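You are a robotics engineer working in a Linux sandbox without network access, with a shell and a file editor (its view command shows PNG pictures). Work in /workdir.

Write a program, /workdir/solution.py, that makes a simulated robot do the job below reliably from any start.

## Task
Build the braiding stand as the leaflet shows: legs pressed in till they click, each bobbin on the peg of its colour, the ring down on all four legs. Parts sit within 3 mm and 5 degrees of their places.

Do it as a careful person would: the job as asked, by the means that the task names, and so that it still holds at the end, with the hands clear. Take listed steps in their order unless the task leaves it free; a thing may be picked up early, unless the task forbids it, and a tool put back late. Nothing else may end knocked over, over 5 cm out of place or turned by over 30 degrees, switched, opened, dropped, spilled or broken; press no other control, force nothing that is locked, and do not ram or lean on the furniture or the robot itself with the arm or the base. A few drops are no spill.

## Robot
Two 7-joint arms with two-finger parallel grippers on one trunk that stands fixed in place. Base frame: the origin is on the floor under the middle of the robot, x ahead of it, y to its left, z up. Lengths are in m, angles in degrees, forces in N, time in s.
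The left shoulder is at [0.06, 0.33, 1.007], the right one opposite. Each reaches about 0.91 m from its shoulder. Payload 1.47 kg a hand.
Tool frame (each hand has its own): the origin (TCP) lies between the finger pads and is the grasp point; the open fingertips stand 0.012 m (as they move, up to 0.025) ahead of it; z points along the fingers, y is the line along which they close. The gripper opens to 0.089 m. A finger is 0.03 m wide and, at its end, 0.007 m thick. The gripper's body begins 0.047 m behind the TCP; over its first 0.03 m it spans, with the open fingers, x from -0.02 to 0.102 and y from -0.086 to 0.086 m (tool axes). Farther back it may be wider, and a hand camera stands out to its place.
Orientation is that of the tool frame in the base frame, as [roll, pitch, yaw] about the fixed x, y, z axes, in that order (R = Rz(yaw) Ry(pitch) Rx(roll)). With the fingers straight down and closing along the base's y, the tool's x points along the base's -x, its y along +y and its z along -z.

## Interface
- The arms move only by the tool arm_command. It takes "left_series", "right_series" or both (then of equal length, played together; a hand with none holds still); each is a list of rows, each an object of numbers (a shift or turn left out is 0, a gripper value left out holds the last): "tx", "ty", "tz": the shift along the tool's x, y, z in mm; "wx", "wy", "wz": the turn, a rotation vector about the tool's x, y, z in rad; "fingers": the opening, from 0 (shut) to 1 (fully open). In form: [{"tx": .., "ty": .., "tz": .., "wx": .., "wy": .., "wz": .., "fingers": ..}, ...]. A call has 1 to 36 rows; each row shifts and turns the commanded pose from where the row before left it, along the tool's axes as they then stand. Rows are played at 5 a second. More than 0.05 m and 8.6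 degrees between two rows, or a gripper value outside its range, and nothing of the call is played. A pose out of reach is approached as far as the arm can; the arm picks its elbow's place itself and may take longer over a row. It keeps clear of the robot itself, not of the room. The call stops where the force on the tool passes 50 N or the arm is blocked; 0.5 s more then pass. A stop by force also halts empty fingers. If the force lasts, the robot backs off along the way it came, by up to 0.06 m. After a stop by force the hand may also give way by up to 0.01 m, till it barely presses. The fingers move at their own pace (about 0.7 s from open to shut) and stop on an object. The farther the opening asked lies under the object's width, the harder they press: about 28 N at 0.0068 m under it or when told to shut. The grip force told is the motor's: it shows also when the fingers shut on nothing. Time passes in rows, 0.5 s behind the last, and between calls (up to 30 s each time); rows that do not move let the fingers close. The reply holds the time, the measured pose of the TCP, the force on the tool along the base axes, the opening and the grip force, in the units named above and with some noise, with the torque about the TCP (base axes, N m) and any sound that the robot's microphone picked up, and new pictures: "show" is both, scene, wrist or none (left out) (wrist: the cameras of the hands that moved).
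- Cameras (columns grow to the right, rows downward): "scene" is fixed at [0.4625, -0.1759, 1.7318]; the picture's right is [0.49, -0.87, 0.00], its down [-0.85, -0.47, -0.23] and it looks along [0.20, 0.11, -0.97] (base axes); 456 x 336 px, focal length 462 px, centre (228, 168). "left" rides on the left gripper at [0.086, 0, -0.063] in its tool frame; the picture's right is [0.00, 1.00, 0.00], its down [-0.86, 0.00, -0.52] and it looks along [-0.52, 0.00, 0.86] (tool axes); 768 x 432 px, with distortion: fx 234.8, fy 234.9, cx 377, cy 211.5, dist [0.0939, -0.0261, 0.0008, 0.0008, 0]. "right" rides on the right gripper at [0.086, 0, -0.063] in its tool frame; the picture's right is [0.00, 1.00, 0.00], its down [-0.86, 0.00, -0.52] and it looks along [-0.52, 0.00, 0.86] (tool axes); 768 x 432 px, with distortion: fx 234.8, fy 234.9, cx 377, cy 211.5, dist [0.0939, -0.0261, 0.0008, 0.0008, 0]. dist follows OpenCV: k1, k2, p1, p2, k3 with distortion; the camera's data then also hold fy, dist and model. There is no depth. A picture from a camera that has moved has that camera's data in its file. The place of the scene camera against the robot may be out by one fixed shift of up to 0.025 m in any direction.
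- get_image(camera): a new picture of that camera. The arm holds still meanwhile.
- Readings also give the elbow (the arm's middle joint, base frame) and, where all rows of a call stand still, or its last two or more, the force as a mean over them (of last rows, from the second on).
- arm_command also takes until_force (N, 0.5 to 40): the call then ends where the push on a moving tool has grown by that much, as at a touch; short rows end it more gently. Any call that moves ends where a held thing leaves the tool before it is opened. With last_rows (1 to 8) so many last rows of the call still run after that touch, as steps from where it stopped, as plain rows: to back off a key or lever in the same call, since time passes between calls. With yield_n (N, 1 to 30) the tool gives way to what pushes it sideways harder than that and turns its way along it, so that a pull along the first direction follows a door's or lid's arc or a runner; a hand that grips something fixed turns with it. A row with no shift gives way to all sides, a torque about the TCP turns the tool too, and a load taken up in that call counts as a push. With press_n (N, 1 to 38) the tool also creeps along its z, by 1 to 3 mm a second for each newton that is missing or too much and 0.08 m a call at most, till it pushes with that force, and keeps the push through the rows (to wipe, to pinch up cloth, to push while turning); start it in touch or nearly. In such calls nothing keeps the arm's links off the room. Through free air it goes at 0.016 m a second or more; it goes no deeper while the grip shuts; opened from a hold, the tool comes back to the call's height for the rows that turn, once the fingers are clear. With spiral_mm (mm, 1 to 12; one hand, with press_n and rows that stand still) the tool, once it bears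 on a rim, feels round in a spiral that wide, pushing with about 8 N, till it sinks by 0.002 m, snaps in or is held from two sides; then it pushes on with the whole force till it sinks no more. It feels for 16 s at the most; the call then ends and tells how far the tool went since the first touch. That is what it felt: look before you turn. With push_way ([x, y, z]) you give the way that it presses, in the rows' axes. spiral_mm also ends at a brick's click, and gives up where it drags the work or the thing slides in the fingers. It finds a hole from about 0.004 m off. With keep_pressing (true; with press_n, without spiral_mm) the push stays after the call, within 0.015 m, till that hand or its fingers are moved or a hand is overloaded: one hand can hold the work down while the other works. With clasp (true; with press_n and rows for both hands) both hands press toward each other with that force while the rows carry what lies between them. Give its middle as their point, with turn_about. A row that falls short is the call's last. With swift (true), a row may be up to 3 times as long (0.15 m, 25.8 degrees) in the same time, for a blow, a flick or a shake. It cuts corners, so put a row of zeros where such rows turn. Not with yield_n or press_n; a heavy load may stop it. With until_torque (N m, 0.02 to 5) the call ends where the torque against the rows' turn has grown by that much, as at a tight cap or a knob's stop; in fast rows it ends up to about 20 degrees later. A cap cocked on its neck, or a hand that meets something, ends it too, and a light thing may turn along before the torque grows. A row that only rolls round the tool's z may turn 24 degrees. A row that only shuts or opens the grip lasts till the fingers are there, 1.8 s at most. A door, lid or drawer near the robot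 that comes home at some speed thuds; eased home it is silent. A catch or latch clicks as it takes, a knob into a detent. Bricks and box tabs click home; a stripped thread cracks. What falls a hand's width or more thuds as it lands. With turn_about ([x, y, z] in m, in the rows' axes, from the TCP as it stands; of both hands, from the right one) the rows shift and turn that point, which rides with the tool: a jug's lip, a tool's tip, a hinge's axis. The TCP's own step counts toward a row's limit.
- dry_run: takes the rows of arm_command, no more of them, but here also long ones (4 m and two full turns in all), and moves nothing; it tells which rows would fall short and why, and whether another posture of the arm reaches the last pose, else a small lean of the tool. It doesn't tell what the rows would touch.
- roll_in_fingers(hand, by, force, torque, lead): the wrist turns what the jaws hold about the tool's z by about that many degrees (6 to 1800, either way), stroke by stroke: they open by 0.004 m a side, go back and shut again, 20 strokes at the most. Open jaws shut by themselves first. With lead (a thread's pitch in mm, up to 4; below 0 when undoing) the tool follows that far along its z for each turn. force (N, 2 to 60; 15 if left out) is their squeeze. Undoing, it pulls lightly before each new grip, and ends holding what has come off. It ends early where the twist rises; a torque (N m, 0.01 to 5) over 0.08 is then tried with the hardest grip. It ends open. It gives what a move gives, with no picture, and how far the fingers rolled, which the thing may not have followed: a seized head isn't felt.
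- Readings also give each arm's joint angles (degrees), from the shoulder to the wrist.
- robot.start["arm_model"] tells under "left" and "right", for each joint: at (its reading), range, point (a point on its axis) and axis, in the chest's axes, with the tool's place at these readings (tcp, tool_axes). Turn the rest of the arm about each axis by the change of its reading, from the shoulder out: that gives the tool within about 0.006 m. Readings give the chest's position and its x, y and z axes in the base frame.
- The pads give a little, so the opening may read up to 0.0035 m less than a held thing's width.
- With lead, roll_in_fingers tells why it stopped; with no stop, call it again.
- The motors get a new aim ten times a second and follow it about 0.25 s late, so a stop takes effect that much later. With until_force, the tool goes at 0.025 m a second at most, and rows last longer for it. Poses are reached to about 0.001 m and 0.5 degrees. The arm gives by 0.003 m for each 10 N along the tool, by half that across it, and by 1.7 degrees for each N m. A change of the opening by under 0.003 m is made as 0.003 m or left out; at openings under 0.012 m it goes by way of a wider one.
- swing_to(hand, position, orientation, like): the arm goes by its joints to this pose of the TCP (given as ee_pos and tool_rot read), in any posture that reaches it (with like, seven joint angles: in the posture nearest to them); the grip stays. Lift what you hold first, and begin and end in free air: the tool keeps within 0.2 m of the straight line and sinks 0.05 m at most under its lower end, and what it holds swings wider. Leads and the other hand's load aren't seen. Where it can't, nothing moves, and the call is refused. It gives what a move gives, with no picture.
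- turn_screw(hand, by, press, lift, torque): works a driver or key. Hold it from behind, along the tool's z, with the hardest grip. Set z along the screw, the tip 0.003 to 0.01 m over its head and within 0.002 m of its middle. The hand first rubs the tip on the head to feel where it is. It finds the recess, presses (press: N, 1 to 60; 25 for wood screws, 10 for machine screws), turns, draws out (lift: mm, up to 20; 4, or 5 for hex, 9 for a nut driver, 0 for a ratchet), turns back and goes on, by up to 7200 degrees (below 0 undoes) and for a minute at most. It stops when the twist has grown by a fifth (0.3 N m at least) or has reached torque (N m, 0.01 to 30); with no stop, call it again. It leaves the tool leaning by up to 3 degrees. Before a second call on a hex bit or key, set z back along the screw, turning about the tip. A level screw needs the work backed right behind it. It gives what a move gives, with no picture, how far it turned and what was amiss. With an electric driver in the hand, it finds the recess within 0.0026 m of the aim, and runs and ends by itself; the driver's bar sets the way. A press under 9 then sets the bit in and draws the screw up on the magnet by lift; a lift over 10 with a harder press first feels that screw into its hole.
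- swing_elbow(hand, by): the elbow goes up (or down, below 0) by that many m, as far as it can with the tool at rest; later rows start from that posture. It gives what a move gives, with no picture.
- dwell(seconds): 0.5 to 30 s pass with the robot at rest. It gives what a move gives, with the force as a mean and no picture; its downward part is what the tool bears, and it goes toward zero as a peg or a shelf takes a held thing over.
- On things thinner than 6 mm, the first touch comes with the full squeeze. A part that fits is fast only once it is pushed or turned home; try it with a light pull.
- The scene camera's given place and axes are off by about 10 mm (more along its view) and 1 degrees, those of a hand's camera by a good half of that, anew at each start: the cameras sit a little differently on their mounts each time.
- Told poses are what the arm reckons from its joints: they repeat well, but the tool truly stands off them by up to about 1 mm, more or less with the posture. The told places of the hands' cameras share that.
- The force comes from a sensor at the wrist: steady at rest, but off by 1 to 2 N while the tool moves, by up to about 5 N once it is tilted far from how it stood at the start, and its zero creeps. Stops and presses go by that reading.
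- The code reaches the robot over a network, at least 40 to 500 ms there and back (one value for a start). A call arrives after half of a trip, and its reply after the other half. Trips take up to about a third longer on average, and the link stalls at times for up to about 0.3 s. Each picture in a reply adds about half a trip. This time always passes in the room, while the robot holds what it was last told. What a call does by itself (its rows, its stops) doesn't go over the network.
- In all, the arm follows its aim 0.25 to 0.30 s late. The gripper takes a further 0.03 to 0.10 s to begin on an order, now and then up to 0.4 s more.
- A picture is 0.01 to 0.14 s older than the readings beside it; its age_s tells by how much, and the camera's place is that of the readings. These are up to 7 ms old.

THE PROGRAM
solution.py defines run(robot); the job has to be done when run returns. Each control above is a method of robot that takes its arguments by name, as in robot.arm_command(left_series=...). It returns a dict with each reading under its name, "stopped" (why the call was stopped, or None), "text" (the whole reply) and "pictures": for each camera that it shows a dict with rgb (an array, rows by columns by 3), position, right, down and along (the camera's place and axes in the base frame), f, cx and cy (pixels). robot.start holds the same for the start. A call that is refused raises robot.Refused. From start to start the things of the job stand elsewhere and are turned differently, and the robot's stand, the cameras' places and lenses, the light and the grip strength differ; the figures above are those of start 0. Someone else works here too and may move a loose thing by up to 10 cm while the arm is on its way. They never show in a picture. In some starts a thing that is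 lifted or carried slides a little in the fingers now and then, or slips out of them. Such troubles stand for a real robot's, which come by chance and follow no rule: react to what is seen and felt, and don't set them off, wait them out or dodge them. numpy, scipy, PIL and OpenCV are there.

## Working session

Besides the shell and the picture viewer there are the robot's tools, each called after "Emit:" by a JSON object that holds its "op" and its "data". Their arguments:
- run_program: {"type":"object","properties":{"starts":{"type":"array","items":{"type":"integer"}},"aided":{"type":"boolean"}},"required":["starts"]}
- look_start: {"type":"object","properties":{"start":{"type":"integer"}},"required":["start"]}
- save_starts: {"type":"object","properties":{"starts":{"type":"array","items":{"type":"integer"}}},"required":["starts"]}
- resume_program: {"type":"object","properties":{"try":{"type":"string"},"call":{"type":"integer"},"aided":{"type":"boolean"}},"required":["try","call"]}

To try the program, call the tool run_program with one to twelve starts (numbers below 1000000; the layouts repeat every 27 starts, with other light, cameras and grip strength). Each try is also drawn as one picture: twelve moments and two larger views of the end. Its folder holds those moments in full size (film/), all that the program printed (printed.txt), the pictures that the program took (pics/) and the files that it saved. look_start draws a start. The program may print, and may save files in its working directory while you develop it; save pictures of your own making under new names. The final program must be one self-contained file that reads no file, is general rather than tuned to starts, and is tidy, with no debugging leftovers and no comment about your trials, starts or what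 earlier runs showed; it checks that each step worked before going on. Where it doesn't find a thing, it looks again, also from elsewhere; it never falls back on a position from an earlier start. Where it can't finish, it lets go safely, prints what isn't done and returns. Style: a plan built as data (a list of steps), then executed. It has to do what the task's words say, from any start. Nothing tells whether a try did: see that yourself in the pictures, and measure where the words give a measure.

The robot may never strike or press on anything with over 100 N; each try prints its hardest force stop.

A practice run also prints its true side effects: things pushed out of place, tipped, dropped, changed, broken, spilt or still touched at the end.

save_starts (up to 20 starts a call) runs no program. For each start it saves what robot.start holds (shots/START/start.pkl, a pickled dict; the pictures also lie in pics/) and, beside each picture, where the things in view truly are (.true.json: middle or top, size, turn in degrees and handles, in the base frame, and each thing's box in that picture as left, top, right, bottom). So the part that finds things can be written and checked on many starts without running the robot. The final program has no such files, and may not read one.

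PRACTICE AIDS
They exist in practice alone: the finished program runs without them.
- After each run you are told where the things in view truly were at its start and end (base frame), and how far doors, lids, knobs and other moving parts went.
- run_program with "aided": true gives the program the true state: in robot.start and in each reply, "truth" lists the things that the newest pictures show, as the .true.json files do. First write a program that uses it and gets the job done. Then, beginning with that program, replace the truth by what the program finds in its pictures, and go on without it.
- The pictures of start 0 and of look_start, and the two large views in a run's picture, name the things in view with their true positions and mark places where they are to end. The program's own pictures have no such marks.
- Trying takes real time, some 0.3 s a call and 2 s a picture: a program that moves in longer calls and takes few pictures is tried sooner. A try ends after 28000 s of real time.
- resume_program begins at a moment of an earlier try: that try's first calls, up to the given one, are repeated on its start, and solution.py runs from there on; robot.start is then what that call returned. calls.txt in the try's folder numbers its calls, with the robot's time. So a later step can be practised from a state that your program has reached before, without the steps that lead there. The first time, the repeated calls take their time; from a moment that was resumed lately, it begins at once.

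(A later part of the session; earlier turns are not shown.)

```bash
cd /workdir && cat src/d_plan.py src/e_arms.py
```

```text
# --------------------------------------------------------------------------- grips and paths

HANDS = ('left', 'right')
DOWN = np.diag([1.0, -1.0, -1.0])
HOVER, CARRY_STEP = 0.05, 0.012
SLACK = {'leg': 0.008, 'bobbin': 0.007, 'ring': 0.022}
TIP = np.array([-0.015, 0, 0.0245])  # the leading edge of the shut fingers of a leaning hand


def other_than(hand):
    return 'right' if hand == 'left' else 'left'


def aimed(heading, tilt, roll=0):
    """The tool's axes when it leans by `tilt` toward `heading`, with its camera on top."""
    angles = np.stack(np.broadcast_arrays(heading, -np.asarray(tilt), roll), -1)
    return Rotation.from_euler('ZYX', angles, degrees=True).as_matrix() @ DOWN


def angles_of(tools):
    """Heading, tilt and roll: the inverse of aimed()."""
    rotation = tools[..., :3, :3] @ DOWN
    return (yaw_of(rotation), np.degrees(np.arcsin(np.clip(rotation[..., 2, 0], -1, 1))),
            np.degrees(np.arctan2(rotation[..., 2, 1], rotation[..., 2, 2])))


def way_in(tools):
    """The most upward direction along which the open fingers can come and go."""
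    across = tools[..., :3, 1]
    return unit(UP - across * across[..., 2:])


@dataclass
class Grips:
    """Ways to hold a part: the tool's pose in the part's frame, the width held, and a cost."""
    poses: np.ndarray
    widths: np.ndarray
    costs: np.ndarray

    @classmethod
    def of(cls, rows):
        return cls(*(np.array(column) for column in zip(*rows)))


def side_grips(radius, reach, offsets, depths):
    """Grips across a cylinder whose wall runs `reach` either way from its middle."""
    along = np.linspace(-reach, reach, 41)
    for tilt, offset, depth in itertools.product(range(-90, 90, 10), offsets, depths):
        rotation = aimed(0, tilt)
        tool = pose_of(offset * UP - depth * rotation[:, 2], rotation)
        x, _, z = placed(inverse(tool), np.outer(along, UP)).T
        touched = along[(np.abs(x) < 0.0151) & (z > -0.0135) & (z < 0.0246)]
        if len(touched) and np.ptp(touched) > 0.016:
            yield tool, 2 * radius, touched.min(), touched.max(), depth


def leg_grips():
    grips = side_grips(LEG_RADIUS, LEG_SHOULDER, np.arange(-3, 4) * 0.01, (0.005, 0.014, 0.021, 0.0245))
    return Grips.of((tool, width, 100 * max(0.035 - high + low, 0) + 60 * (depth - 0.005) + 10 * abs(low + high))
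                    for tool, width, low, high, depth in grips)


def bobbin_grips():
    grips = side_grips(BOBBIN_RADIUS, 0.0185, np.arange(-3, 4) * 0.004, (0.005, 0.012, 0.019))
    rows = [(tool, width, 500 * max(0.0145 - min(-low, high), 0) + 60 * (depth - 0.005))
            for tool, width, low, high, depth in grips if min(-low, high) > 0.004]
    by_the_ends = turned([np.pi / 2, 0, 0]) @ DOWN
    rows += [(pose_of(-depth * by_the_ends[:, 2], by_the_ends), 2 * BOBBIN_END, 1 + 100 * depth)
             for depth in (0.012, 0.018, 0.024, 0.03)]
    return Grips.of(rows)


def ring_grips():
    """Grips on the ring's wall, with one finger in the middle hole."""
    rows, depths = [], (0.008, 0.014, 0.021)
    for heading, tilt, side, depth in itertools.product(range(-30, 60, 15), (10, 20, 30), (-1, 1), depths):
        rotation = aimed(heading, tilt)
        tool = pose_of(side * 0.053 * rotation[:, 1] - depth * rotation[:, 2], rotation)
        rows.append((tool, 0.054, 300 * (depth - 0.008) + abs(heading) / 45 + tilt / 30))
    return Grips.of(rows)


def squared(pose):
    """The same round part, with its axis pointing upward and its y level."""
    axis = pose[:3, 2] * np.sign(pose[2, 2] or 1)
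    across = unit(np.cross(UP, axis)) if tilt_of(pose) > 3 else unit(np.cross(axis, [1, 0, 0]))
    return pose_of(pose[:3, 3], np.column_stack([np.cross(across, axis), across, axis]))


def alike(thing, pose):
    """Poses in which a part would look the same as in the given one."""
    if thing.kind == 'ring':
        return pose @ pose_of(rotation=(DOWN if pose[2, 2] < 0 else np.eye(3)) @ yawed(np.arange(0, 360, 90)))
    spins = yawed(np.arange(0, 360, 15))
    return squared(pose) @ pose_of(rotation=np.concatenate([spins, spins @ DOWN]))


@dataclass
class Stop:
    """A pose of a part, with the best tool pose and its cost for each hand and grip."""
    pose: np.ndarray
    tools: np.ndarray
    costs: np.ndarray
    onward: float = 0.0  # the cost of getting the part from here to its goal


@dataclass
class Move:
    """One carry: which hand takes the part how, and where it puts it down."""
    cost: float
    hand: str
    width: float
    take: np.ndarray
    put: np.ndarray
    pose: np.ndarray
    final: bool


class Planner:
    """Chooses hands, grips, resting places and paths that are in reach and clear of things."""

    FULL_STRETCH = 0.638
    REGRIP_COST = 7

    def __init__(self, room, shoulders):
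        self.room, self.shoulders = room, shoulders
        self.grips = {'leg': leg_grips(), 'bobbin': bobbin_grips(), 'ring': ring_grips()}
        self.banned = []

    def stretch(self, hand, tools):
        """The distance that upper arm and forearm have to span."""
        wrist = tools[..., :3, 3] - 0.2467 * tools[..., :3, 2] - self.shoulders[hand]
        along = (wrist * tools[..., :3, 2]).sum(-1)
        return np.hypot(along, np.sqrt(np.maximum(length(wrist) ** 2 - along ** 2, 0)) - 0.076)

    def within_reach(self, hand, tool):
        while self.stretch(hand, tool) > self.FULL_STRETCH:
            tool = shifted(tool, 0.002 * unit((self.shoulders[hand] - tool[:3, 3]) * [1, 1, 0.2]))
        return tool

    def strain(self, hand, tools):
        """How awkward tool poses are for an arm; inf where it cannot work in them."""
        heading, tilt, roll = angles_of(tools)
        x, y = np.moveaxis(tools[..., :2, 3] - self.shoulders[hand][:2], -1, 0)
        swing = (heading - np.degrees(np.arctan2(y, x)) + 180) % 360 - 180
        stretch = np.maximum(self.stretch(hand, tools), self.stretch(hand, shifted(tools, HOVER * UP)))
        cost = ((tilt - 32) / 35) ** 2 + (roll / 20) ** 2 + (swing / 70) ** 2
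        cost += 2 * np.maximum((stretch - 0.6) / 0.04, 0) ** 2
        possible = (stretch < self.FULL_STRETCH) & (np.abs(swing) < 125) & (np.abs(heading) < 150)
        possible &= (np.abs(roll) < 46) & (tilt > -45) & (tools[..., 2, 2] < -0.45)
        for other, tool in self.banned:
            if other == hand:
                possible &= np.abs(tools - tool).max((-1, -2)) > 0.2
        return np.where(possible, cost, np.inf)

    def room_for(self, tools, widths, slack, part, without):
        """The clearance of a hand that comes down open around a part and shuts on it."""
        sizes, index = np.unique(widths, return_inverse=True)
        opened, shut = (np.array([hand_balls(width + extra) for width in sizes]) for extra in (slack, 0))
        room = self.room.clearance(placed(tools, shut[index, :, :3]), shut[index, :, 3], without)
        for height in (0, 0.012, 0.03, 0.05, 0.075):
            left = np.nonzero(room > 0.001)[0]
            centres = placed(shifted(tools[left], height * way_in(tools[left])), opened[index[left], :, :3])
            radii = opened[index[left], :, 3]
            room[left] = np.minimum(room[left], self.room.clearance(centres, radii, without))
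            if part is not None:
                room[left] = np.minimum(room[left], 4 * (part.distance(centres) - radii).min(-1))
        return room

    def costs_of(self, tools, widths, slack, part, without):
        """The cost of tool poses for each hand."""
        costs = np.array([self.strain(hand, tools) for hand in HANDS])
        usable = np.isfinite(costs).any(0)
        if usable.any():
            room = self.room_for(tools[usable], np.broadcast_to(widths, usable.shape)[usable], slack, part, without)
            costs[:, usable] += np.where(room > 0.001, 5 * np.maximum(1 - room / 0.011, 0) ** 2, np.inf)
        return costs

    def stop(self, thing, pose, grips):
        tools = alike(thing, pose) @ grips.poses[:, None]
        costs = self.costs_of(tools, grips.widths[:, None], SLACK[thing.kind], thing.at(pose), [thing])
        return Stop(pose, tools[np.arange(len(tools)), costs.argmin(-1)], costs.min(-1) + grips.costs / 2)

    def resting_places(self, thing):
        """Free poses for a part on and beside the leg board: first standing ones, then lying ones."""
        room = self.room
        if thing.kind == 'ring':
            return [[shifted(room.rest.pose, (REST_TOP + RING_FACE) * UP)] if room.rest.pose is not None else []]
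        if room.board.pose is None:
            return []
        radius, _, half = thing.shape.hull[0].half
        lanes = ((-0.04, BOARD_TOP), (RAIL_OFFSET, RAIL_TOP), (0.125, 0))
        spots = [(x, y, z) for x in (-0.058, 0, 0.058) for y, z in lanes]
        spots += [(-0.1, -0.006, BOARD_TOP), (0.1, -0.006, BOARD_TOP)]
        if thing.kind == 'leg':
            standing = [pose_of((x, RAIL_OFFSET, LEG_STORED)) for x in SLOTS]
        else:
            standing = [pose_of((x, y, z + half)) for x, y, z in spots]
        lying = [pose_of((x, y, z + radius), yawed(yaw) @ turned([0, np.pi / 2, 0]))
                 for x, y, z in [(-0.07, 0.135, 0), (0, 0.135, 0), (-0.058, -0.02, BOARD_TOP), (0, -0.008, BOARD_TOP)]
                 for yaw in range(0, 180, 30)]

        def free(pose):
            points = placed(pose, thing.shape.points)
            points = points[points[:, 2] > pose[2, 3] - 0.4 * lowest_point(thing.shape, pose)]
            return room.clearance(points, 0, [thing]) > 0.005 and (
                thing is room.held or length(pose[:3, 3] - thing.pose[:3, 3]) > 0.01)

        return [[pose for pose in room.board.pose @ np.array(layer) if free(pose)] for layer in (standing, lying)]

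    def next_move(self, thing, goal, holder=None, grip=None):
        """The first carry on the cheapest way to a goal, or None. A held part keeps its grip."""
        grips = self.grips[thing.kind]
        if grip is None:
            start = self.stop(thing, thing.pose, grips)
        else:
            start = Stop(thing.pose, np.array([[thing.pose @ grip.poses[0]]] * 2),
                         np.where([[hand == holder] for hand in HANDS], 0, np.inf))

        def move_to(stop):
            end = stop if grip is None else self.stop(thing, stop.pose, grip)
            costs = start.costs + end.costs
            best = np.unravel_index(costs.argmin(), costs.shape)
            return Move(costs[best] + stop.onward, HANDS[best[0]], (grip or grips).widths[best[1]],
                        start.tools[best], end.tools[best], stop.pose, stop.pose is goal)

        if not np.isfinite(start.costs).any():
            return None
        stops = [self.stop(thing, goal, grips)] if goal is not None else []
        moves = [move_to(stop) for stop in stops]
        for rank, layer in enumerate(self.resting_places(thing)):
            if any(move.cost < (rank + 1.5) * self.REGRIP_COST for move in moves):
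                break
            added = [replace(self.stop(thing, pose, grips), onward=np.inf if stops else 0) for pose in layer]
            for stop in added * 2 * (goal is not None):
                stop.onward = self.REGRIP_COST + min((stop.costs + other.costs).min() + other.onward
                                                     for other in stops + added if other is not stop)
            stops += added * (goal is not None)
            moves += [move_to(stop) for stop in added]
        return min((move for move in moves if np.isfinite(move.cost)), key=lambda move: move.cost, default=None)

    def opening_for(self, thing, tool, width):
        """The widest useful opening that costs no clearance."""
        least = SLACK[thing.kind]
        slacks = [least + extra for extra in (0.01, 0.006, 0.003, 0)]
        rooms = [self.room_for(tool[None], [width], slack, None, [thing])[0] for slack in slacks]
        return width + next(slack for slack, room in zip(slacks, rooms) if room >= min(rooms[-1] - 0.0005, 0.007))

    def press(self, thing, point, parked):
        """The hand and the tool pose that put the shut fingers' edge on a point, or None."""
        rotations = aimed(*np.reshape(np.meshgrid(np.arange(-120, 121, 15), np.arange(10, 56, 5)), (2, -1)))
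        tools = pose_of(point - rotations @ TIP - 0.0015 * unit(rotations[:, :, 2] * [1, 1, 0]), rotations)
        costs = self.costs_of(tools, 0.0, 0, None, [thing]) + angles_of(tools)[1] / 12
        costs += [[hand in parked] for hand in HANDS]
        hand, best = np.unravel_index(costs.argmin(), costs.shape)
        return (HANDS[hand], tools[best]) if np.isfinite(costs[hand, best]) else None

    def line(self, hand, start, end, step=0.03):
        """Poses from one to another, close enough together to be the rows of a move."""
        first, last = np.array(angles_of(start)), np.array(angles_of(end))
        count = int(max(length(end[:3, 3] - start[:3, 3]) / step, np.abs(last - first).sum() / 7.5)) + 1
        fractions = np.arange(1, count + 1)[:, None] / count
        poses = pose_of(start[:3, 3] + fractions * (end - start)[:3, 3], aimed(*(first + fractions * (last - first)).T))
        return [self.within_reach(hand, pose) for pose in poses]

    def low_path(self, hand, start, end, opening, grip):
        """Poses that carry the held part slowly and low, over or around things, to the end or above it."""
        points = placed(inverse(grip), self.room.held.shape.points)
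        part = np.c_[points, np.full(len(points), 0.003)]
        balls = np.vstack([hand_balls(opening), part, part - np.r_[0.02 * start[2, :3], 0]])
        direct = np.array([start, *self.line(hand, start, end, CARRY_STEP)])
        direct[:, 2, 3] = min(start[2, 3], end[2, 3])
        aside = np.cross(UP, (end - start)[:3, 3])
        fractions, lifts = np.linspace(0, 1, len(direct)), np.arange(0, 0.2, 0.01)
        needed = np.minimum(0.008 + 0.2 * length(aside) * np.minimum(fractions, 1 - fractions), 0.014)
        apart = length(aside) * np.abs(fractions[:, None] - fractions)
        options = []
        for bow in (0, -0.15, 0.15, -0.3, 0.3):
            poses = shifted(direct, bow * np.outer(np.sin(np.pi * fractions), aside))
            centres = placed(poses, balls[:, :3])
            room = np.array([self.room.clearance(centres + lift * UP, balls[:, 3]) for lift in lifts])
            rises = ((room < needed) * (lifts[:, None] + 0.01)).max(0)
            rises[-1] = max(rises[-1], end[2, 3] - direct[0, 2, 3])
            rises = (rises - 2 * np.maximum(apart - 0.015, 0)).max(1)
            poses = shifted(poses, np.outer(rises, UP))
            near_edge = np.maximum(self.room.front - poses[:, 0, 3], 0)
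            awkward = np.minimum(self.strain(hand, poses), 100)
            options.append(((rises + near_edge + 0.002 * awkward).mean() + 0.1 * abs(bow) * length(aside), poses))
        poses = min(options, key=lambda option: option[0])[1]
        return [pose for pair in zip([start, *poses], poses) for pose in self.line(hand, *pair, 1.5 * CARRY_STEP)]

    def path(self, hand, start, end, opening):
        """Poses that let an empty hand rise, cross over everything, and stop at or above the end."""
        balls = hand_balls(opening)
        lowest, options = max(start[2, 3], end[2, 3]), []
        near = length(end[:3, 3] - start[:3, 3]) < 0.03
        for height in [0] * int(near) + list(lowest + np.arange(0, 0.2, 0.015)):
            corners = [shifted(pose, max(height - pose[2, 3], 0) * UP) for pose in (start, end)]
            fine = np.array([self.within_reach(hand, corners[0]), *self.line(hand, *corners, step=0.012)])
            room = self.room.clearance(placed(fine, balls[:, :3]), balls[:, 3]).min()
            options.append((room, corners))
            if room > (0.016 if height else 0.004):
                break
        _, (first, last) = max(options, key=lambda option: option[0])
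        rise = self.line(hand, start, first) if first[2, 3] > start[2, 3] + 0.002 else []
        return rise + rise[-1:] + self.line(hand, rise[-1] if rise else start, last)


# ---------------------------------------------------------------------------------- the arms

class Mishap(Exception):
    """Something went otherwise than planned; the step can be tried again."""


class Arms:
    """The robot's controls, in terms of poses."""

    WIDEST = 0.0887
    MOST_ROWS = 36

    def __init__(self, robot):
        self.robot, self.readings = robot, robot.start
        self.clicks = 0
        self.aims = {hand: self.pose(hand) for hand in HANDS}  # the commanded poses, from which rows go on
        chest = pose_of(robot.start['chest position'], np.transpose(robot.start['chest axes']))
        self.shoulders = {hand: placed(chest, np.array(robot.start['arm_model'][hand]['point']))[0] for hand in HANDS}

    def pose(self, hand):
        rotation = Rotation.from_euler('xyz', self.readings[hand + '_tool_rot'], degrees=True)
        return pose_of(self.readings[hand + '_ee_pos'], rotation.as_matrix())

    def opening(self, hand):
        return self.readings[hand + '_opening']

    def force(self, hand):
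        return np.array(self.readings[hand + '_wrist_force'])

    def act(self, control, **arguments):
        """Calls a control that moves; returns why it was stopped, if it was."""
        try:
            self.readings = control(**arguments)
        except self.robot.Refused as refusal:
            raise Mishap(f'the robot refused: {refusal}') from None
        self.clicks += any('snap' in line or 'click' in line
                           for line in self.readings['text'].splitlines() if line.startswith('heard'))
        return self.readings['stopped']

    def note_aim(self, hand, aim):
        """Keeps track of the commanded pose, which the tool is close to unless it bears on something."""
        off = gap(aim, self.pose(hand))
        close = length(off[:3]) < 0.002 and length(off[3:]) < 0.015
        self.aims[hand] = nudged(aim, 0.35 * off) if close and not self.readings['stopped'] else self.pose(hand)

    def rows(self, hand, poses):
        rows = []
        for before, after in zip([self.aims[hand], *poses], poses):
            step = gap(np.eye(4), inverse(before) @ after) * np.repeat([1000, 1], 3)
            rows.append(dict(zip(('tx', 'ty', 'tz', 'wx', 'wy', 'wz'), step.tolist())))
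        return rows

    def follow(self, hand, poses, opening=None, **options):
        """Moves through poses and comes to rest; returns why it was stopped, if it was."""
        poses = [*poses, *poses[-1:]]
        for first in range(0, len(poses), self.MOST_ROWS):
            part = poses[first:first + self.MOST_ROWS]
            rows = self.rows(hand, part)
            if opening is not None:
                rows[0]['fingers'] = min(opening / self.WIDEST, 1.0)
            stopped = self.act(self.robot.arm_command, **{hand + '_series': rows}, **options)
            self.note_aim(hand, part[-1])
            if stopped:
                return stopped
        return None

    def can_follow(self, hand, poses):
        few = [poses[int(k)] for k in np.linspace(0, len(poses) - 1, min(len(poses), self.MOST_ROWS)).round()]
        try:
            return 'fall short' not in self.robot.dry_run(**{hand + '_series': self.rows(hand, few)})['text']
        except self.robot.Refused:
            return False

    def fingers(self, hand, opening):
        if self.act(self.robot.arm_command, **{hand + '_series': [{'fingers': min(opening / self.WIDEST, 1.0)}]}):
            self.aims[hand] = self.pose(hand)

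    def swing(self, hand, pose, like):
        orientation = Rotation.from_matrix(pose[:3, :3]).as_euler('xyz', degrees=True)
        stopped = self.act(self.robot.swing_to, hand=hand, position=pose[:3, 3].tolist(),
                           orientation=orientation.tolist(), like=list(like))
        self.note_aim(hand, pose)
        return stopped

    def push(self, hand, force, lowest):
        """Pushes straight down from a touch till there is a click, that force or the lowest height.

        The arm yields aslant under the load, so the aim leans against that to keep the tool in place.
        """
        start, rest, clicks = self.pose(hand), self.force(hand), self.clicks
        step = np.r_[0.004 * (0.2 * unit((self.shoulders[hand] - start[:3, 3]) * [1, 1, 0]) - UP), 0, 0, 0]
        for count in range(1, 12):
            if self.follow(hand, [nudged(start, count * step)]):
                return
            self.aims[hand] = nudged(start, count * step)
            load, miss = self.force(hand) - rest, gap(self.pose(hand), start)
            if self.clicks > clicks or load[2] > force or self.pose(hand)[2, 3] < lowest:
                break
            step += (miss + np.r_[0.0004 * load, 0, 0, 0]) * [1, 1, 0, 1, 1, 1] / (count + 0.5)
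        here = self.pose(hand)
        self.follow(hand, [nudged(here, gap(here, self.aims[hand]) / 2), here])

    def sink(self, hand, way, force):
        """Goes down by up to `way`, giving way to the sides, till the tool bears with a force."""
        return self.follow(hand, [shifted(self.aims[hand], -depth * UP) for depth in np.arange(0.003, way, 0.003)],
                           until_force=force, yield_n=1.5)

    def bear_down(self, hand, **options):
        """Presses steadily downward for a while; `sink` has to follow, to end the pressure."""
        self.act(self.robot.arm_command, **{hand + '_series': [{}] * 10}, press_n=9,
                 push_way=(-self.pose(hand)[2, :3]).tolist(), **options)
        self.aims[hand] = self.pose(hand)
```

Emit:
{"op": "run_program", "data": {"starts": [70,71,72,73,74,75], "aided": false}}

```text
start 70: the program ran to its end; ended at 528 s after 268 calls; force stops 0; side effects: none; picture: runs/033_start70/film.png
truly, at the start (base frame, m): braiding stand base middle [0.667, -0.154, 0.763], turned -92.0 degrees; braiding bobbin middle [0.689, 0.036, 0.771], turned 10.0 degrees; braiding bobbin middle [0.521, 0.162, 0.76], turned -129.0 degrees; braiding bobbin middle [0.741, -0.02, 0.764], turned 175.0 degrees; braiding bobbin middle [0.631, 0.036, 0.771], turned -40.0 degrees; braiding ring middle [0.682, -0.375, 0.776], turned -85.0 degrees; stand leg middle [0.573, 0.106, 0.813], turned -90.0 degrees; stand leg middle [0.631, 0.106, 0.813], turned -90.0 degrees; stand leg middle [0.689, 0.106, 0.813], turned -90.0 degrees; stand leg middle [0.747, 0.106, 0.813], turned -90.0 degrees; leg board middle [0.66, 0.07, 0.755], turned -90.0 degrees; spool pack middle [0.572, 0.375, 0.759], turned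 -95.0 degrees; spool pack middle [0.66, 0.375, 0.759], turned -84.0 degrees; spool pack middle [0.572, 0.469, 0.759], turned -86.0 degrees; ring rest middle [0.682, -0.375, 0.753], turned -85.0 degrees; mat middle [0.66, 0.422, 0.742], turned -90.0 degrees
truly, at the end (base frame, m): braiding stand base middle [0.666, -0.154, 0.763], turned -92.0 degrees; braiding bobbin middle [0.596, -0.077, 0.784], turned 8.0 degrees; braiding bobbin middle [0.589, -0.224, 0.784], turned 176.0 degrees; braiding bobbin middle [0.737, -0.231, 0.784], turned -93.0 degrees; braiding bobbin middle [0.744, -0.083, 0.784], turned -80.0 degrees; braiding ring middle [0.666, -0.154, 0.858], turned -92.0 degrees; stand leg middle [0.703, -0.194, 0.807], turned -118.0 degrees; stand leg middle [0.707, -0.116, 0.807], turned -111.0 degrees; stand leg middle [0.626, -0.191, 0.807], turned -115.0 degrees; stand leg middle [0.629, -0.113, 0.807], turned -116.0 degrees; spool pack middle [0.572, 0.375, 0.759], turned -95.0 degrees; spool pack middle [0.572, 0.469, 0.759], turned -86.0 degrees; spool pack middle [0.66, 0.375, 0.759], turned -84.0 degrees; spool pack middle [0.66, 0.469, 0.759], turned -92.0 degrees; mat middle [0.66, 0.422, 0.742], turned -90.0 degrees; ring rest middle [0.682, -0.375, 0.753], turned -85.0 degrees
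The stand is built.

start 71: the program ran to its end; ended at 554 s after 275 calls; force stops 0; side effects: none; picture: runs/033_start71/film.png
truly, at the start (base frame, m): braiding stand base middle [0.655, -0.187, 0.763], turned -91.0 degrees; braiding bobbin middle [0.689, -0.014, 0.771], turned 10.0 degrees; braiding bobbin middle [0.73, 0.142, 0.76], turned 129.0 degrees; braiding bobbin middle [0.759, -0.065, 0.765], turned 175.0 degrees; braiding bobbin middle [0.631, -0.014, 0.771], turned -40.0 degrees; braiding ring middle [0.682, -0.421, 0.776], turned -107.0 degrees; stand leg middle [0.573, 0.056, 0.813], turned -90.0 degrees; stand leg middle [0.631, 0.056, 0.813], turned -90.0 degrees; stand leg middle [0.689, 0.056, 0.813], turned -90.0 degrees; stand leg middle [0.747, 0.056, 0.813], turned -90.0 degrees; spool pack middle [0.572, 0.419, 0.759], turned -86.0 degrees; leg board middle [0.66, 0.02, 0.755], turned -90.0 degrees; spool pack middle [0.66, 0.419, 0.759], turned -92.0 degrees
truly, at the end (base frame, m): braiding stand base middle [0.655, -0.187, 0.763], turned -91.0 degrees; braiding bobbin middle [0.583, -0.111, 0.784], turned -6.0 degrees; braiding bobbin middle [0.579, -0.26, 0.784], turned 123.0 degrees; braiding bobbin middle [0.727, -0.263, 0.784], turned 79.0 degrees; braiding bobbin middle [0.731, -0.115, 0.784], turned -71.0 degrees; braiding ring middle [0.655, -0.187, 0.858], turned -91.0 degrees; stand leg middle [0.693, -0.227, 0.807], turned -116.0 degrees; stand leg middle [0.695, -0.149, 0.807], turned -99.0 degrees; stand leg middle [0.617, -0.147, 0.807], turned -95.0 degrees; stand leg middle [0.615, -0.225, 0.807], turned -131.0 degrees; spool pack middle [0.572, 0.325, 0.759], turned -95.0 degrees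; spool pack middle [0.572, 0.419, 0.759], turned -86.0 degrees; spool pack middle [0.66, 0.325, 0.759], turned -84.0 degrees; spool pack middle [0.66, 0.419, 0.759], turned -92.0 degrees; mat middle [0.66, 0.372, 0.742], turned -90.0 degrees; ring rest middle [0.682, -0.421, 0.753], turned -107.0 degrees
The stand is built.

start 72: the program ran to its end; ended at 491 s after 273 calls; force stops 0; side effects: none; picture: runs/033_start72/film.png
truly, at the start (base frame, m): braiding stand base middle [0.67, -0.15, 0.763], turned -89.0 degrees; braiding bobbin middle [0.689, 0.036, 0.771], turned 10.0 degrees; braiding bobbin middle [0.524, -0.159, 0.76], turned -170.0 degrees; braiding bobbin middle [0.747, 0.036, 0.771], turned 60.0 degrees; braiding bobbin middle [0.631, 0.036, 0.771], turned -40.0 degrees; braiding ring middle [0.621, -0.42, 0.776], turned -70.0 degrees; stand leg middle [0.573, 0.106, 0.813], turned -90.0 degrees; stand leg middle [0.631, 0.106, 0.813], turned -90.0 degrees; stand leg middle [0.689, 0.106, 0.813], turned -90.0 degrees; stand leg middle [0.747, 0.106, 0.813], turned -90.0 degrees; spool pack middle [0.572, 0.469, 0.759], turned -86.0 degrees; spool pack middle [0.66, 0.469, 0.759], turned -92.0 degrees; spool pack middle [0.572, 0.375, 0.759], turned -95.0 degrees; ring rest middle [0.621, -0.42, 0.753], turned -70.0 degrees
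truly, at the end (base frame, m): braiding stand base middle [0.67, -0.149, 0.763], turned -89.0 degrees; braiding bobbin middle [0.596, -0.076, 0.784], turned 8.0 degrees; braiding bobbin middle [0.597, -0.224, 0.784], turned -167.0 degrees; braiding bobbin middle [0.746, -0.222, 0.784], turned 87.0 degrees; braiding bobbin middle [0.744, -0.074, 0.784], turned -61.0 degrees; braiding ring middle [0.671, -0.149, 0.858], turned -89.0 degrees; stand leg middle [0.71, -0.187, 0.807], turned -122.0 degrees; stand leg middle [0.709, -0.109, 0.807], turned -104.0 degrees; stand leg middle [0.632, -0.189, 0.807], turned -123.0 degrees; stand leg middle [0.631, -0.111, 0.807], turned -121.0 degrees; spool pack middle [0.572, 0.375, 0.759], turned -95.0 degrees; spool pack middle [0.572, 0.469, 0.759], turned -86.0 degrees; ring rest middle [0.621, -0.42, 0.753], turned -70.0 degrees; spool pack middle [0.66, 0.375, 0.759], turned -84.0 degrees; spool pack middle [0.66, 0.469, 0.759], turned -92.0 degrees; mat middle [0.66, 0.422, 0.742], turned -90.0 degrees
The stand is built.

start 73: the program ran to its end; ended at 622 s after 275 calls; force stops 0; side effects: none; picture: runs/033_start73/film.png
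truly, at the start (base frame, m): braiding stand base middle [0.718, -0.056, 0.763], turned -92.0 degrees; braiding bobbin middle [0.739, 0.136, 0.771], turned 10.0 degrees; braiding bobbin middle [0.747, 0.3, 0.76], turned 40.0 degrees; braiding bobbin middle [0.797, 0.136, 0.771], turned 60.0 degrees; braiding bobbin middle [0.681, 0.136, 0.771], turned -40.0 degrees; braiding ring middle [0.696, -0.284, 0.776], turned -86.0 degrees; stand leg middle [0.623, 0.206, 0.813], turned -90.0 degrees; stand leg middle [0.681, 0.206, 0.813], turned -90.0 degrees; stand leg middle [0.739, 0.206, 0.813], turned -90.0 degrees; stand leg middle [0.797, 0.206, 0.813], turned -90.0 degrees
truly, at the end (base frame, m): braiding stand base middle [0.718, -0.056, 0.763], turned -92.0 degrees; braiding bobbin middle [0.647, 0.021, 0.784], turned 0.0 degrees; braiding bobbin middle [0.641, -0.127, 0.784], turned 13.0 degrees; braiding bobbin middle [0.789, -0.132, 0.784], turned 78.0 degrees; braiding bobbin middle [0.795, 0.015, 0.784], turned -92.0 degrees; braiding ring middle [0.718, -0.056, 0.858], turned -92.0 degrees; stand leg middle [0.755, -0.096, 0.807], turned -113.0 degrees; stand leg middle [0.758, -0.018, 0.807], turned -104.0 degrees; stand leg middle [0.677, -0.093, 0.807], turned -115.0 degrees; stand leg middle [0.68, -0.015, 0.807], turned -101.0 degrees; calculator middle [0.35, -0.53, 0.81], turned 174.0 degrees; spool pack middle [0.622, 0.475, 0.759], turned -95.0 degrees; rubber stamp middle [0.38, -0.65, 0.839], turned -172.0 degrees; ring rest middle [0.696, -0.284, 0.753], turned -86.0 degrees; spool pack middle [0.622, 0.569, 0.759], turned -86.0 degrees; spool pack middle [0.71, 0.475, 0.759], turned -84.0 degrees
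The stand is built.

start 74: the program ran to its end; ended at 1987 s after 504 calls; force stops 0; side effects: none; picture: runs/033_start74/film.png
truly, at the start (base frame, m): braiding stand base middle [0.688, -0.099, 0.763], turned -91.0 degrees; braiding bobbin middle [0.689, 0.086, 0.771], turned 10.0 degrees; braiding bobbin middle [0.784, 0.228, 0.76], turned -178.0 degrees; braiding bobbin middle [0.743, 0.108, 0.771], turned -172.0 degrees; braiding bobbin middle [0.631, 0.086, 0.771], turned -40.0 degrees; braiding ring middle [0.632, -0.363, 0.776], turned -102.0 degrees; stand leg middle [0.573, 0.156, 0.813], turned -90.0 degrees; stand leg middle [0.631, 0.156, 0.813], turned -90.0 degrees; stand leg middle [0.689, 0.156, 0.813], turned -90.0 degrees; stand leg middle [0.747, 0.156, 0.813], turned -90.0 degrees; leg board middle [0.66, 0.12, 0.755], turned -90.0 degrees; spool pack middle [0.572, 0.425, 0.759], turned -95.0 degrees; ring rest middle [0.632, -0.363, 0.753], turned -102.0 degrees; spool pack middle [0.66, 0.425, 0.759], turned -84.0 degrees; spool pack middle [0.572, 0.519, 0.759], turned -86.0 degrees
truly, at the end (base frame, m): braiding stand base middle [0.688, -0.099, 0.763], turned -91.0 degrees; braiding bobbin middle [0.615, -0.023, 0.784], turned 4.0 degrees; braiding bobbin middle [0.613, -0.172, 0.784], turned 170.0 degrees; braiding bobbin middle [0.761, -0.174, 0.784], turned -176.0 degrees; braiding bobbin middle [0.763, -0.026, 0.784], turned -90.0 degrees; braiding ring middle [0.688, -0.099, 0.858], turned -91.0 degrees; stand leg middle [0.726, -0.138, 0.807], turned -116.0 degrees; stand leg middle [0.649, -0.059, 0.807], turned -106.0 degrees; stand leg middle [0.648, -0.137, 0.807], turned -123.0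 degrees; stand leg middle [0.727, -0.06, 0.807], turned -114.0 degrees; spool pack middle [0.572, 0.425, 0.759], turned -95.0 degrees; ring rest middle [0.632, -0.363, 0.753], turned -102.0 degrees; spool pack middle [0.572, 0.519, 0.759], turned -86.0 degrees; spool pack middle [0.66, 0.425, 0.759], turned -84.0 degrees; calculator middle [0.3, -0.58, 0.81], turned 174.0 degrees; mat middle [0.66, 0.472, 0.742], turned -90.0 degrees
press in the leg by the green peg: the leg is not to be found.
press in the leg by the green peg: the leg is not to be found.
press in the leg by the green peg: the leg is not to be found.
press in the leg by the green peg: the leg is not where it was.
put the green bobbin on its peg: the fingers were stopped on the way to the green bobbin.
put the green bobbin on its peg: the fingers were stopped on the way to the green bobbin.
put the green bobbin on its peg: the fingers were stopped on the way to the green bobbin.
put the green bobbin on its peg: the fingers were stopped on the way to the green bobbin.
The stand is built.

start 75: the program ran to its end; ended at 698 s after 314 calls; force stops 0; side effects: none; picture: runs/033_start75/film.png
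truly, at the start (base frame, m): braiding stand base middle [0.65, -0.151, 0.763], turned -90.0 degrees; braiding bobbin middle [0.689, 0.036, 0.771], turned 10.0 degrees; braiding bobbin middle [0.542, 0.182, 0.76], turned 124.0 degrees; braiding bobbin middle [0.767, -0.027, 0.758], turned 177.0 degrees; braiding bobbin middle [0.631, 0.036, 0.771], turned -40.0 degrees; braiding ring middle [0.67, -0.362, 0.776], turned -89.0 degrees; stand leg middle [0.573, 0.106, 0.813], turned -90.0 degrees; stand leg middle [0.631, 0.106, 0.813], turned -90.0 degrees; stand leg middle [0.689, 0.106, 0.813], turned -90.0 degrees; stand leg middle [0.747, 0.106, 0.813], turned -90.0 degrees; spool pack middle [0.572, 0.375, 0.759], turned -95.0 degrees; spool pack middle [0.66, 0.375, 0.759], turned -84.0 degrees; leg board middle [0.66, 0.07, 0.755], turned -90.0 degrees; spool pack middle [0.572, 0.469, 0.759], turned -86.0 degrees; mat middle [0.66, 0.422, 0.742], turned -90.0 degrees; spool pack middle [0.66, 0.469, 0.759], turned -92.0 degrees
truly, at the end (base frame, m): braiding stand base middle [0.65, -0.15, 0.763], turned -90.0 degrees; braiding bobbin middle [0.577, -0.076, 0.784], turned -2.0 degrees; braiding bobbin middle [0.575, -0.224, 0.784], turned 93.0 degrees; braiding bobbin middle [0.723, -0.225, 0.784], turned 137.0 degrees; braiding bobbin middle [0.725, -0.077, 0.784], turned -65.0 degrees; braiding ring middle [0.649, -0.15, 0.858], turned -90.0 degrees; stand leg middle [0.688, -0.19, 0.807], turned -121.0 degrees; stand leg middle [0.689, -0.112, 0.807], turned -113.0 degrees; stand leg middle [0.61, -0.189, 0.807], turned -126.0 degrees; stand leg middle [0.611, -0.111, 0.807], turned -116.0 degrees; spool pack middle [0.572, 0.375, 0.759], turned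 -95.0 degrees; spool pack middle [0.572, 0.469, 0.759], turned -86.0 degrees; spool pack middle [0.66, 0.375, 0.759], turned -84.0 degrees; ring rest middle [0.67, -0.362, 0.753], turned -89.0 degrees; spool pack middle [0.66, 0.469, 0.759], turned -92.0 degrees; mat middle [0.66, 0.422, 0.742], turned -90.0 degrees
The stand is built.
```

```bash
cd /workdir && cmp solution.py dev/final_v1.py && ls runs/033_start74 && cat runs/033_start74/printed.txt && ls runs/033_start74/pics | wc -l && head -150 runs/033_start74/calls.txt | cut -c1-160
```

```text
calls.txt
film
film.png
pics
printed.txt
solution.py
press in the leg by the green peg: the leg is not to be found.
press in the leg by the green peg: the leg is not to be found.
press in the leg by the green peg: the leg is not to be found.
press in the leg by the green peg: the leg is not where it was.
put the green bobbin on its peg: the fingers were stopped on the way to the green bobbin.
put the green bobbin on its peg: the fingers were stopped on the way to the green bobbin.
put the green bobbin on its peg: the fingers were stopped on the way to the green bobbin.
put the green bobbin on its peg: the fingers were stopped on the way to the green bobbin.
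The stand is built.
284
1 1.1 s arm_command
2 4.0 s swing_to
3 6.7 s swing_to
4 6.7 s get_image
5 7.0 s get_image
6 7.6 s dry_run
7 9.8 s arm_command
8 9.9 s get_image
9 10.2 s dry_run
10 13.6 s arm_command
11 13.6 s get_image
12 13.9 s dry_run
13 16.3 s arm_command
14 16.4 s get_image
15 16.7 s dry_run
16 19.7 s arm_command
17 19.8 s get_image
18 22.5 s swing_to
19 22.6 s dry_run
20 25.4 s arm_command
21 25.5 s get_image
22 25.8 s dry_run
23 29.2 s arm_command
24 29.2 s get_image
25 29.5 s dry_run
26 31.9 s arm_command
27 32.0 s get_image
28 32.3 s dry_run
29 35.3 s arm_command
30 35.4 s get_image
31 65.5 s dry_run
32 68.5 s arm_command
33 68.6 s get_image
34 98.7 s dry_run
35 101.7 s arm_command
36 101.8 s get_image
37 125.9 s dry_run
38 128.1 s arm_command
39 128.2 s get_image
40 158.3 s dry_run
41 161.5 s arm_command
42 161.6 s get_image
43 193.5 s swing_to
44 193.6 s dry_run
45 196.4 s arm_command
46 196.5 s get_image
47 226.6 s dry_run
48 229.6 s arm_command
49 229.7 s get_image
50 259.8 s dry_run
51 262.0 s arm_command
52 262.1 s get_image
53 292.2 s dry_run
54 295.8 s arm_command
55 295.9 s get_image
56 328.0 s swing_to
57 328.1 s dry_run
58 332.2 s arm_command
59 332.3 s get_image
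60 362.4 s dry_run
61 365.4 s arm_command
62 365.5 s get_image
63 395.6 s dry_run
64 398.2 s arm_command
65 398.3 s get_image
66 428.4 s dry_run
67 431.0 s arm_command
68 431.1 s get_image
69 463.5 s swing_to
70 463.5 s dry_run
71 466.7 s arm_command
72 466.8 s get_image
73 496.9 s dry_run
74 500.1 s arm_command
75 500.2 s get_image
76 530.5 s dry_run
77 533.1 s arm_command
78 533.2 s get_image
79 563.3 s dry_run
80 565.9 s arm_command
81 566.0 s get_image
82 596.1 s dry_run
83 597.9 s arm_command
84 598.0 s get_image
85 628.1 s dry_run
86 631.1 s arm_command
87 631.2 s get_image
88 661.3 s dry_run
89 663.5 s arm_command
90 663.6 s get_image
91 693.7 s dry_run
92 697.1 s arm_command
93 697.2 s get_image
94 729.3 s swing_to
95 729.4 s dry_run
96 733.2 s arm_command
97 733.3 s get_image
98 763.4 s dry_run
99 766.4 s arm_command
100 766.5 s get_image
101 793.4 s dry_run
102 795.6 s arm_command
103 795.7 s get_image
104 822.9 s dry_run
105 826.1 s arm_command
106 826.2 s get_image
107 846.5 s swing_to
108 846.5 s dry_run
109 849.7 s arm_command
110 849.8 s get_image
111 868.0 s dry_run
112 871.0 s arm_command
113 871.1 s get_image
114 888.3 s dry_run
115 890.9 s arm_command
116 891.0 s get_image
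117 908.9 s dry_run
118 911.5 s arm_command
119 911.6 s get_image
120 931.9 s swing_to
121 932.0 s dry_run
122 936.0 s arm_command
123 936.1 s get_image
124 955.2 s dry_run
125 958.2 s arm_command
126 958.3 s get_image
127 976.3 s dry_run
128 978.9 s arm_command
129 978.9 s get_image
130 997.1 s dry_run
131 999.7 s arm_command
132 999.8 s get_image
133 1029.9 s dry_run
134 1031.8 s arm_command
135 1031.9 s get_image
136 1050.2 s dry_run
137 1053.2 s arm_command
138 1053.3 s get_image
139 1071.0 s dry_run
140 1073.2 s arm_command
141 1073.2 s get_image
142 1091.5 s dry_run
143 1095.0 s arm_command
144 1095.0 s get_image
145 1115.2 s swing_to
146 1115.3 s dry_run
147 1118.1 s arm_command
148 1118.2 s get_image
149 1135.8 s dry_run
150 1138.8 s arm_command
```

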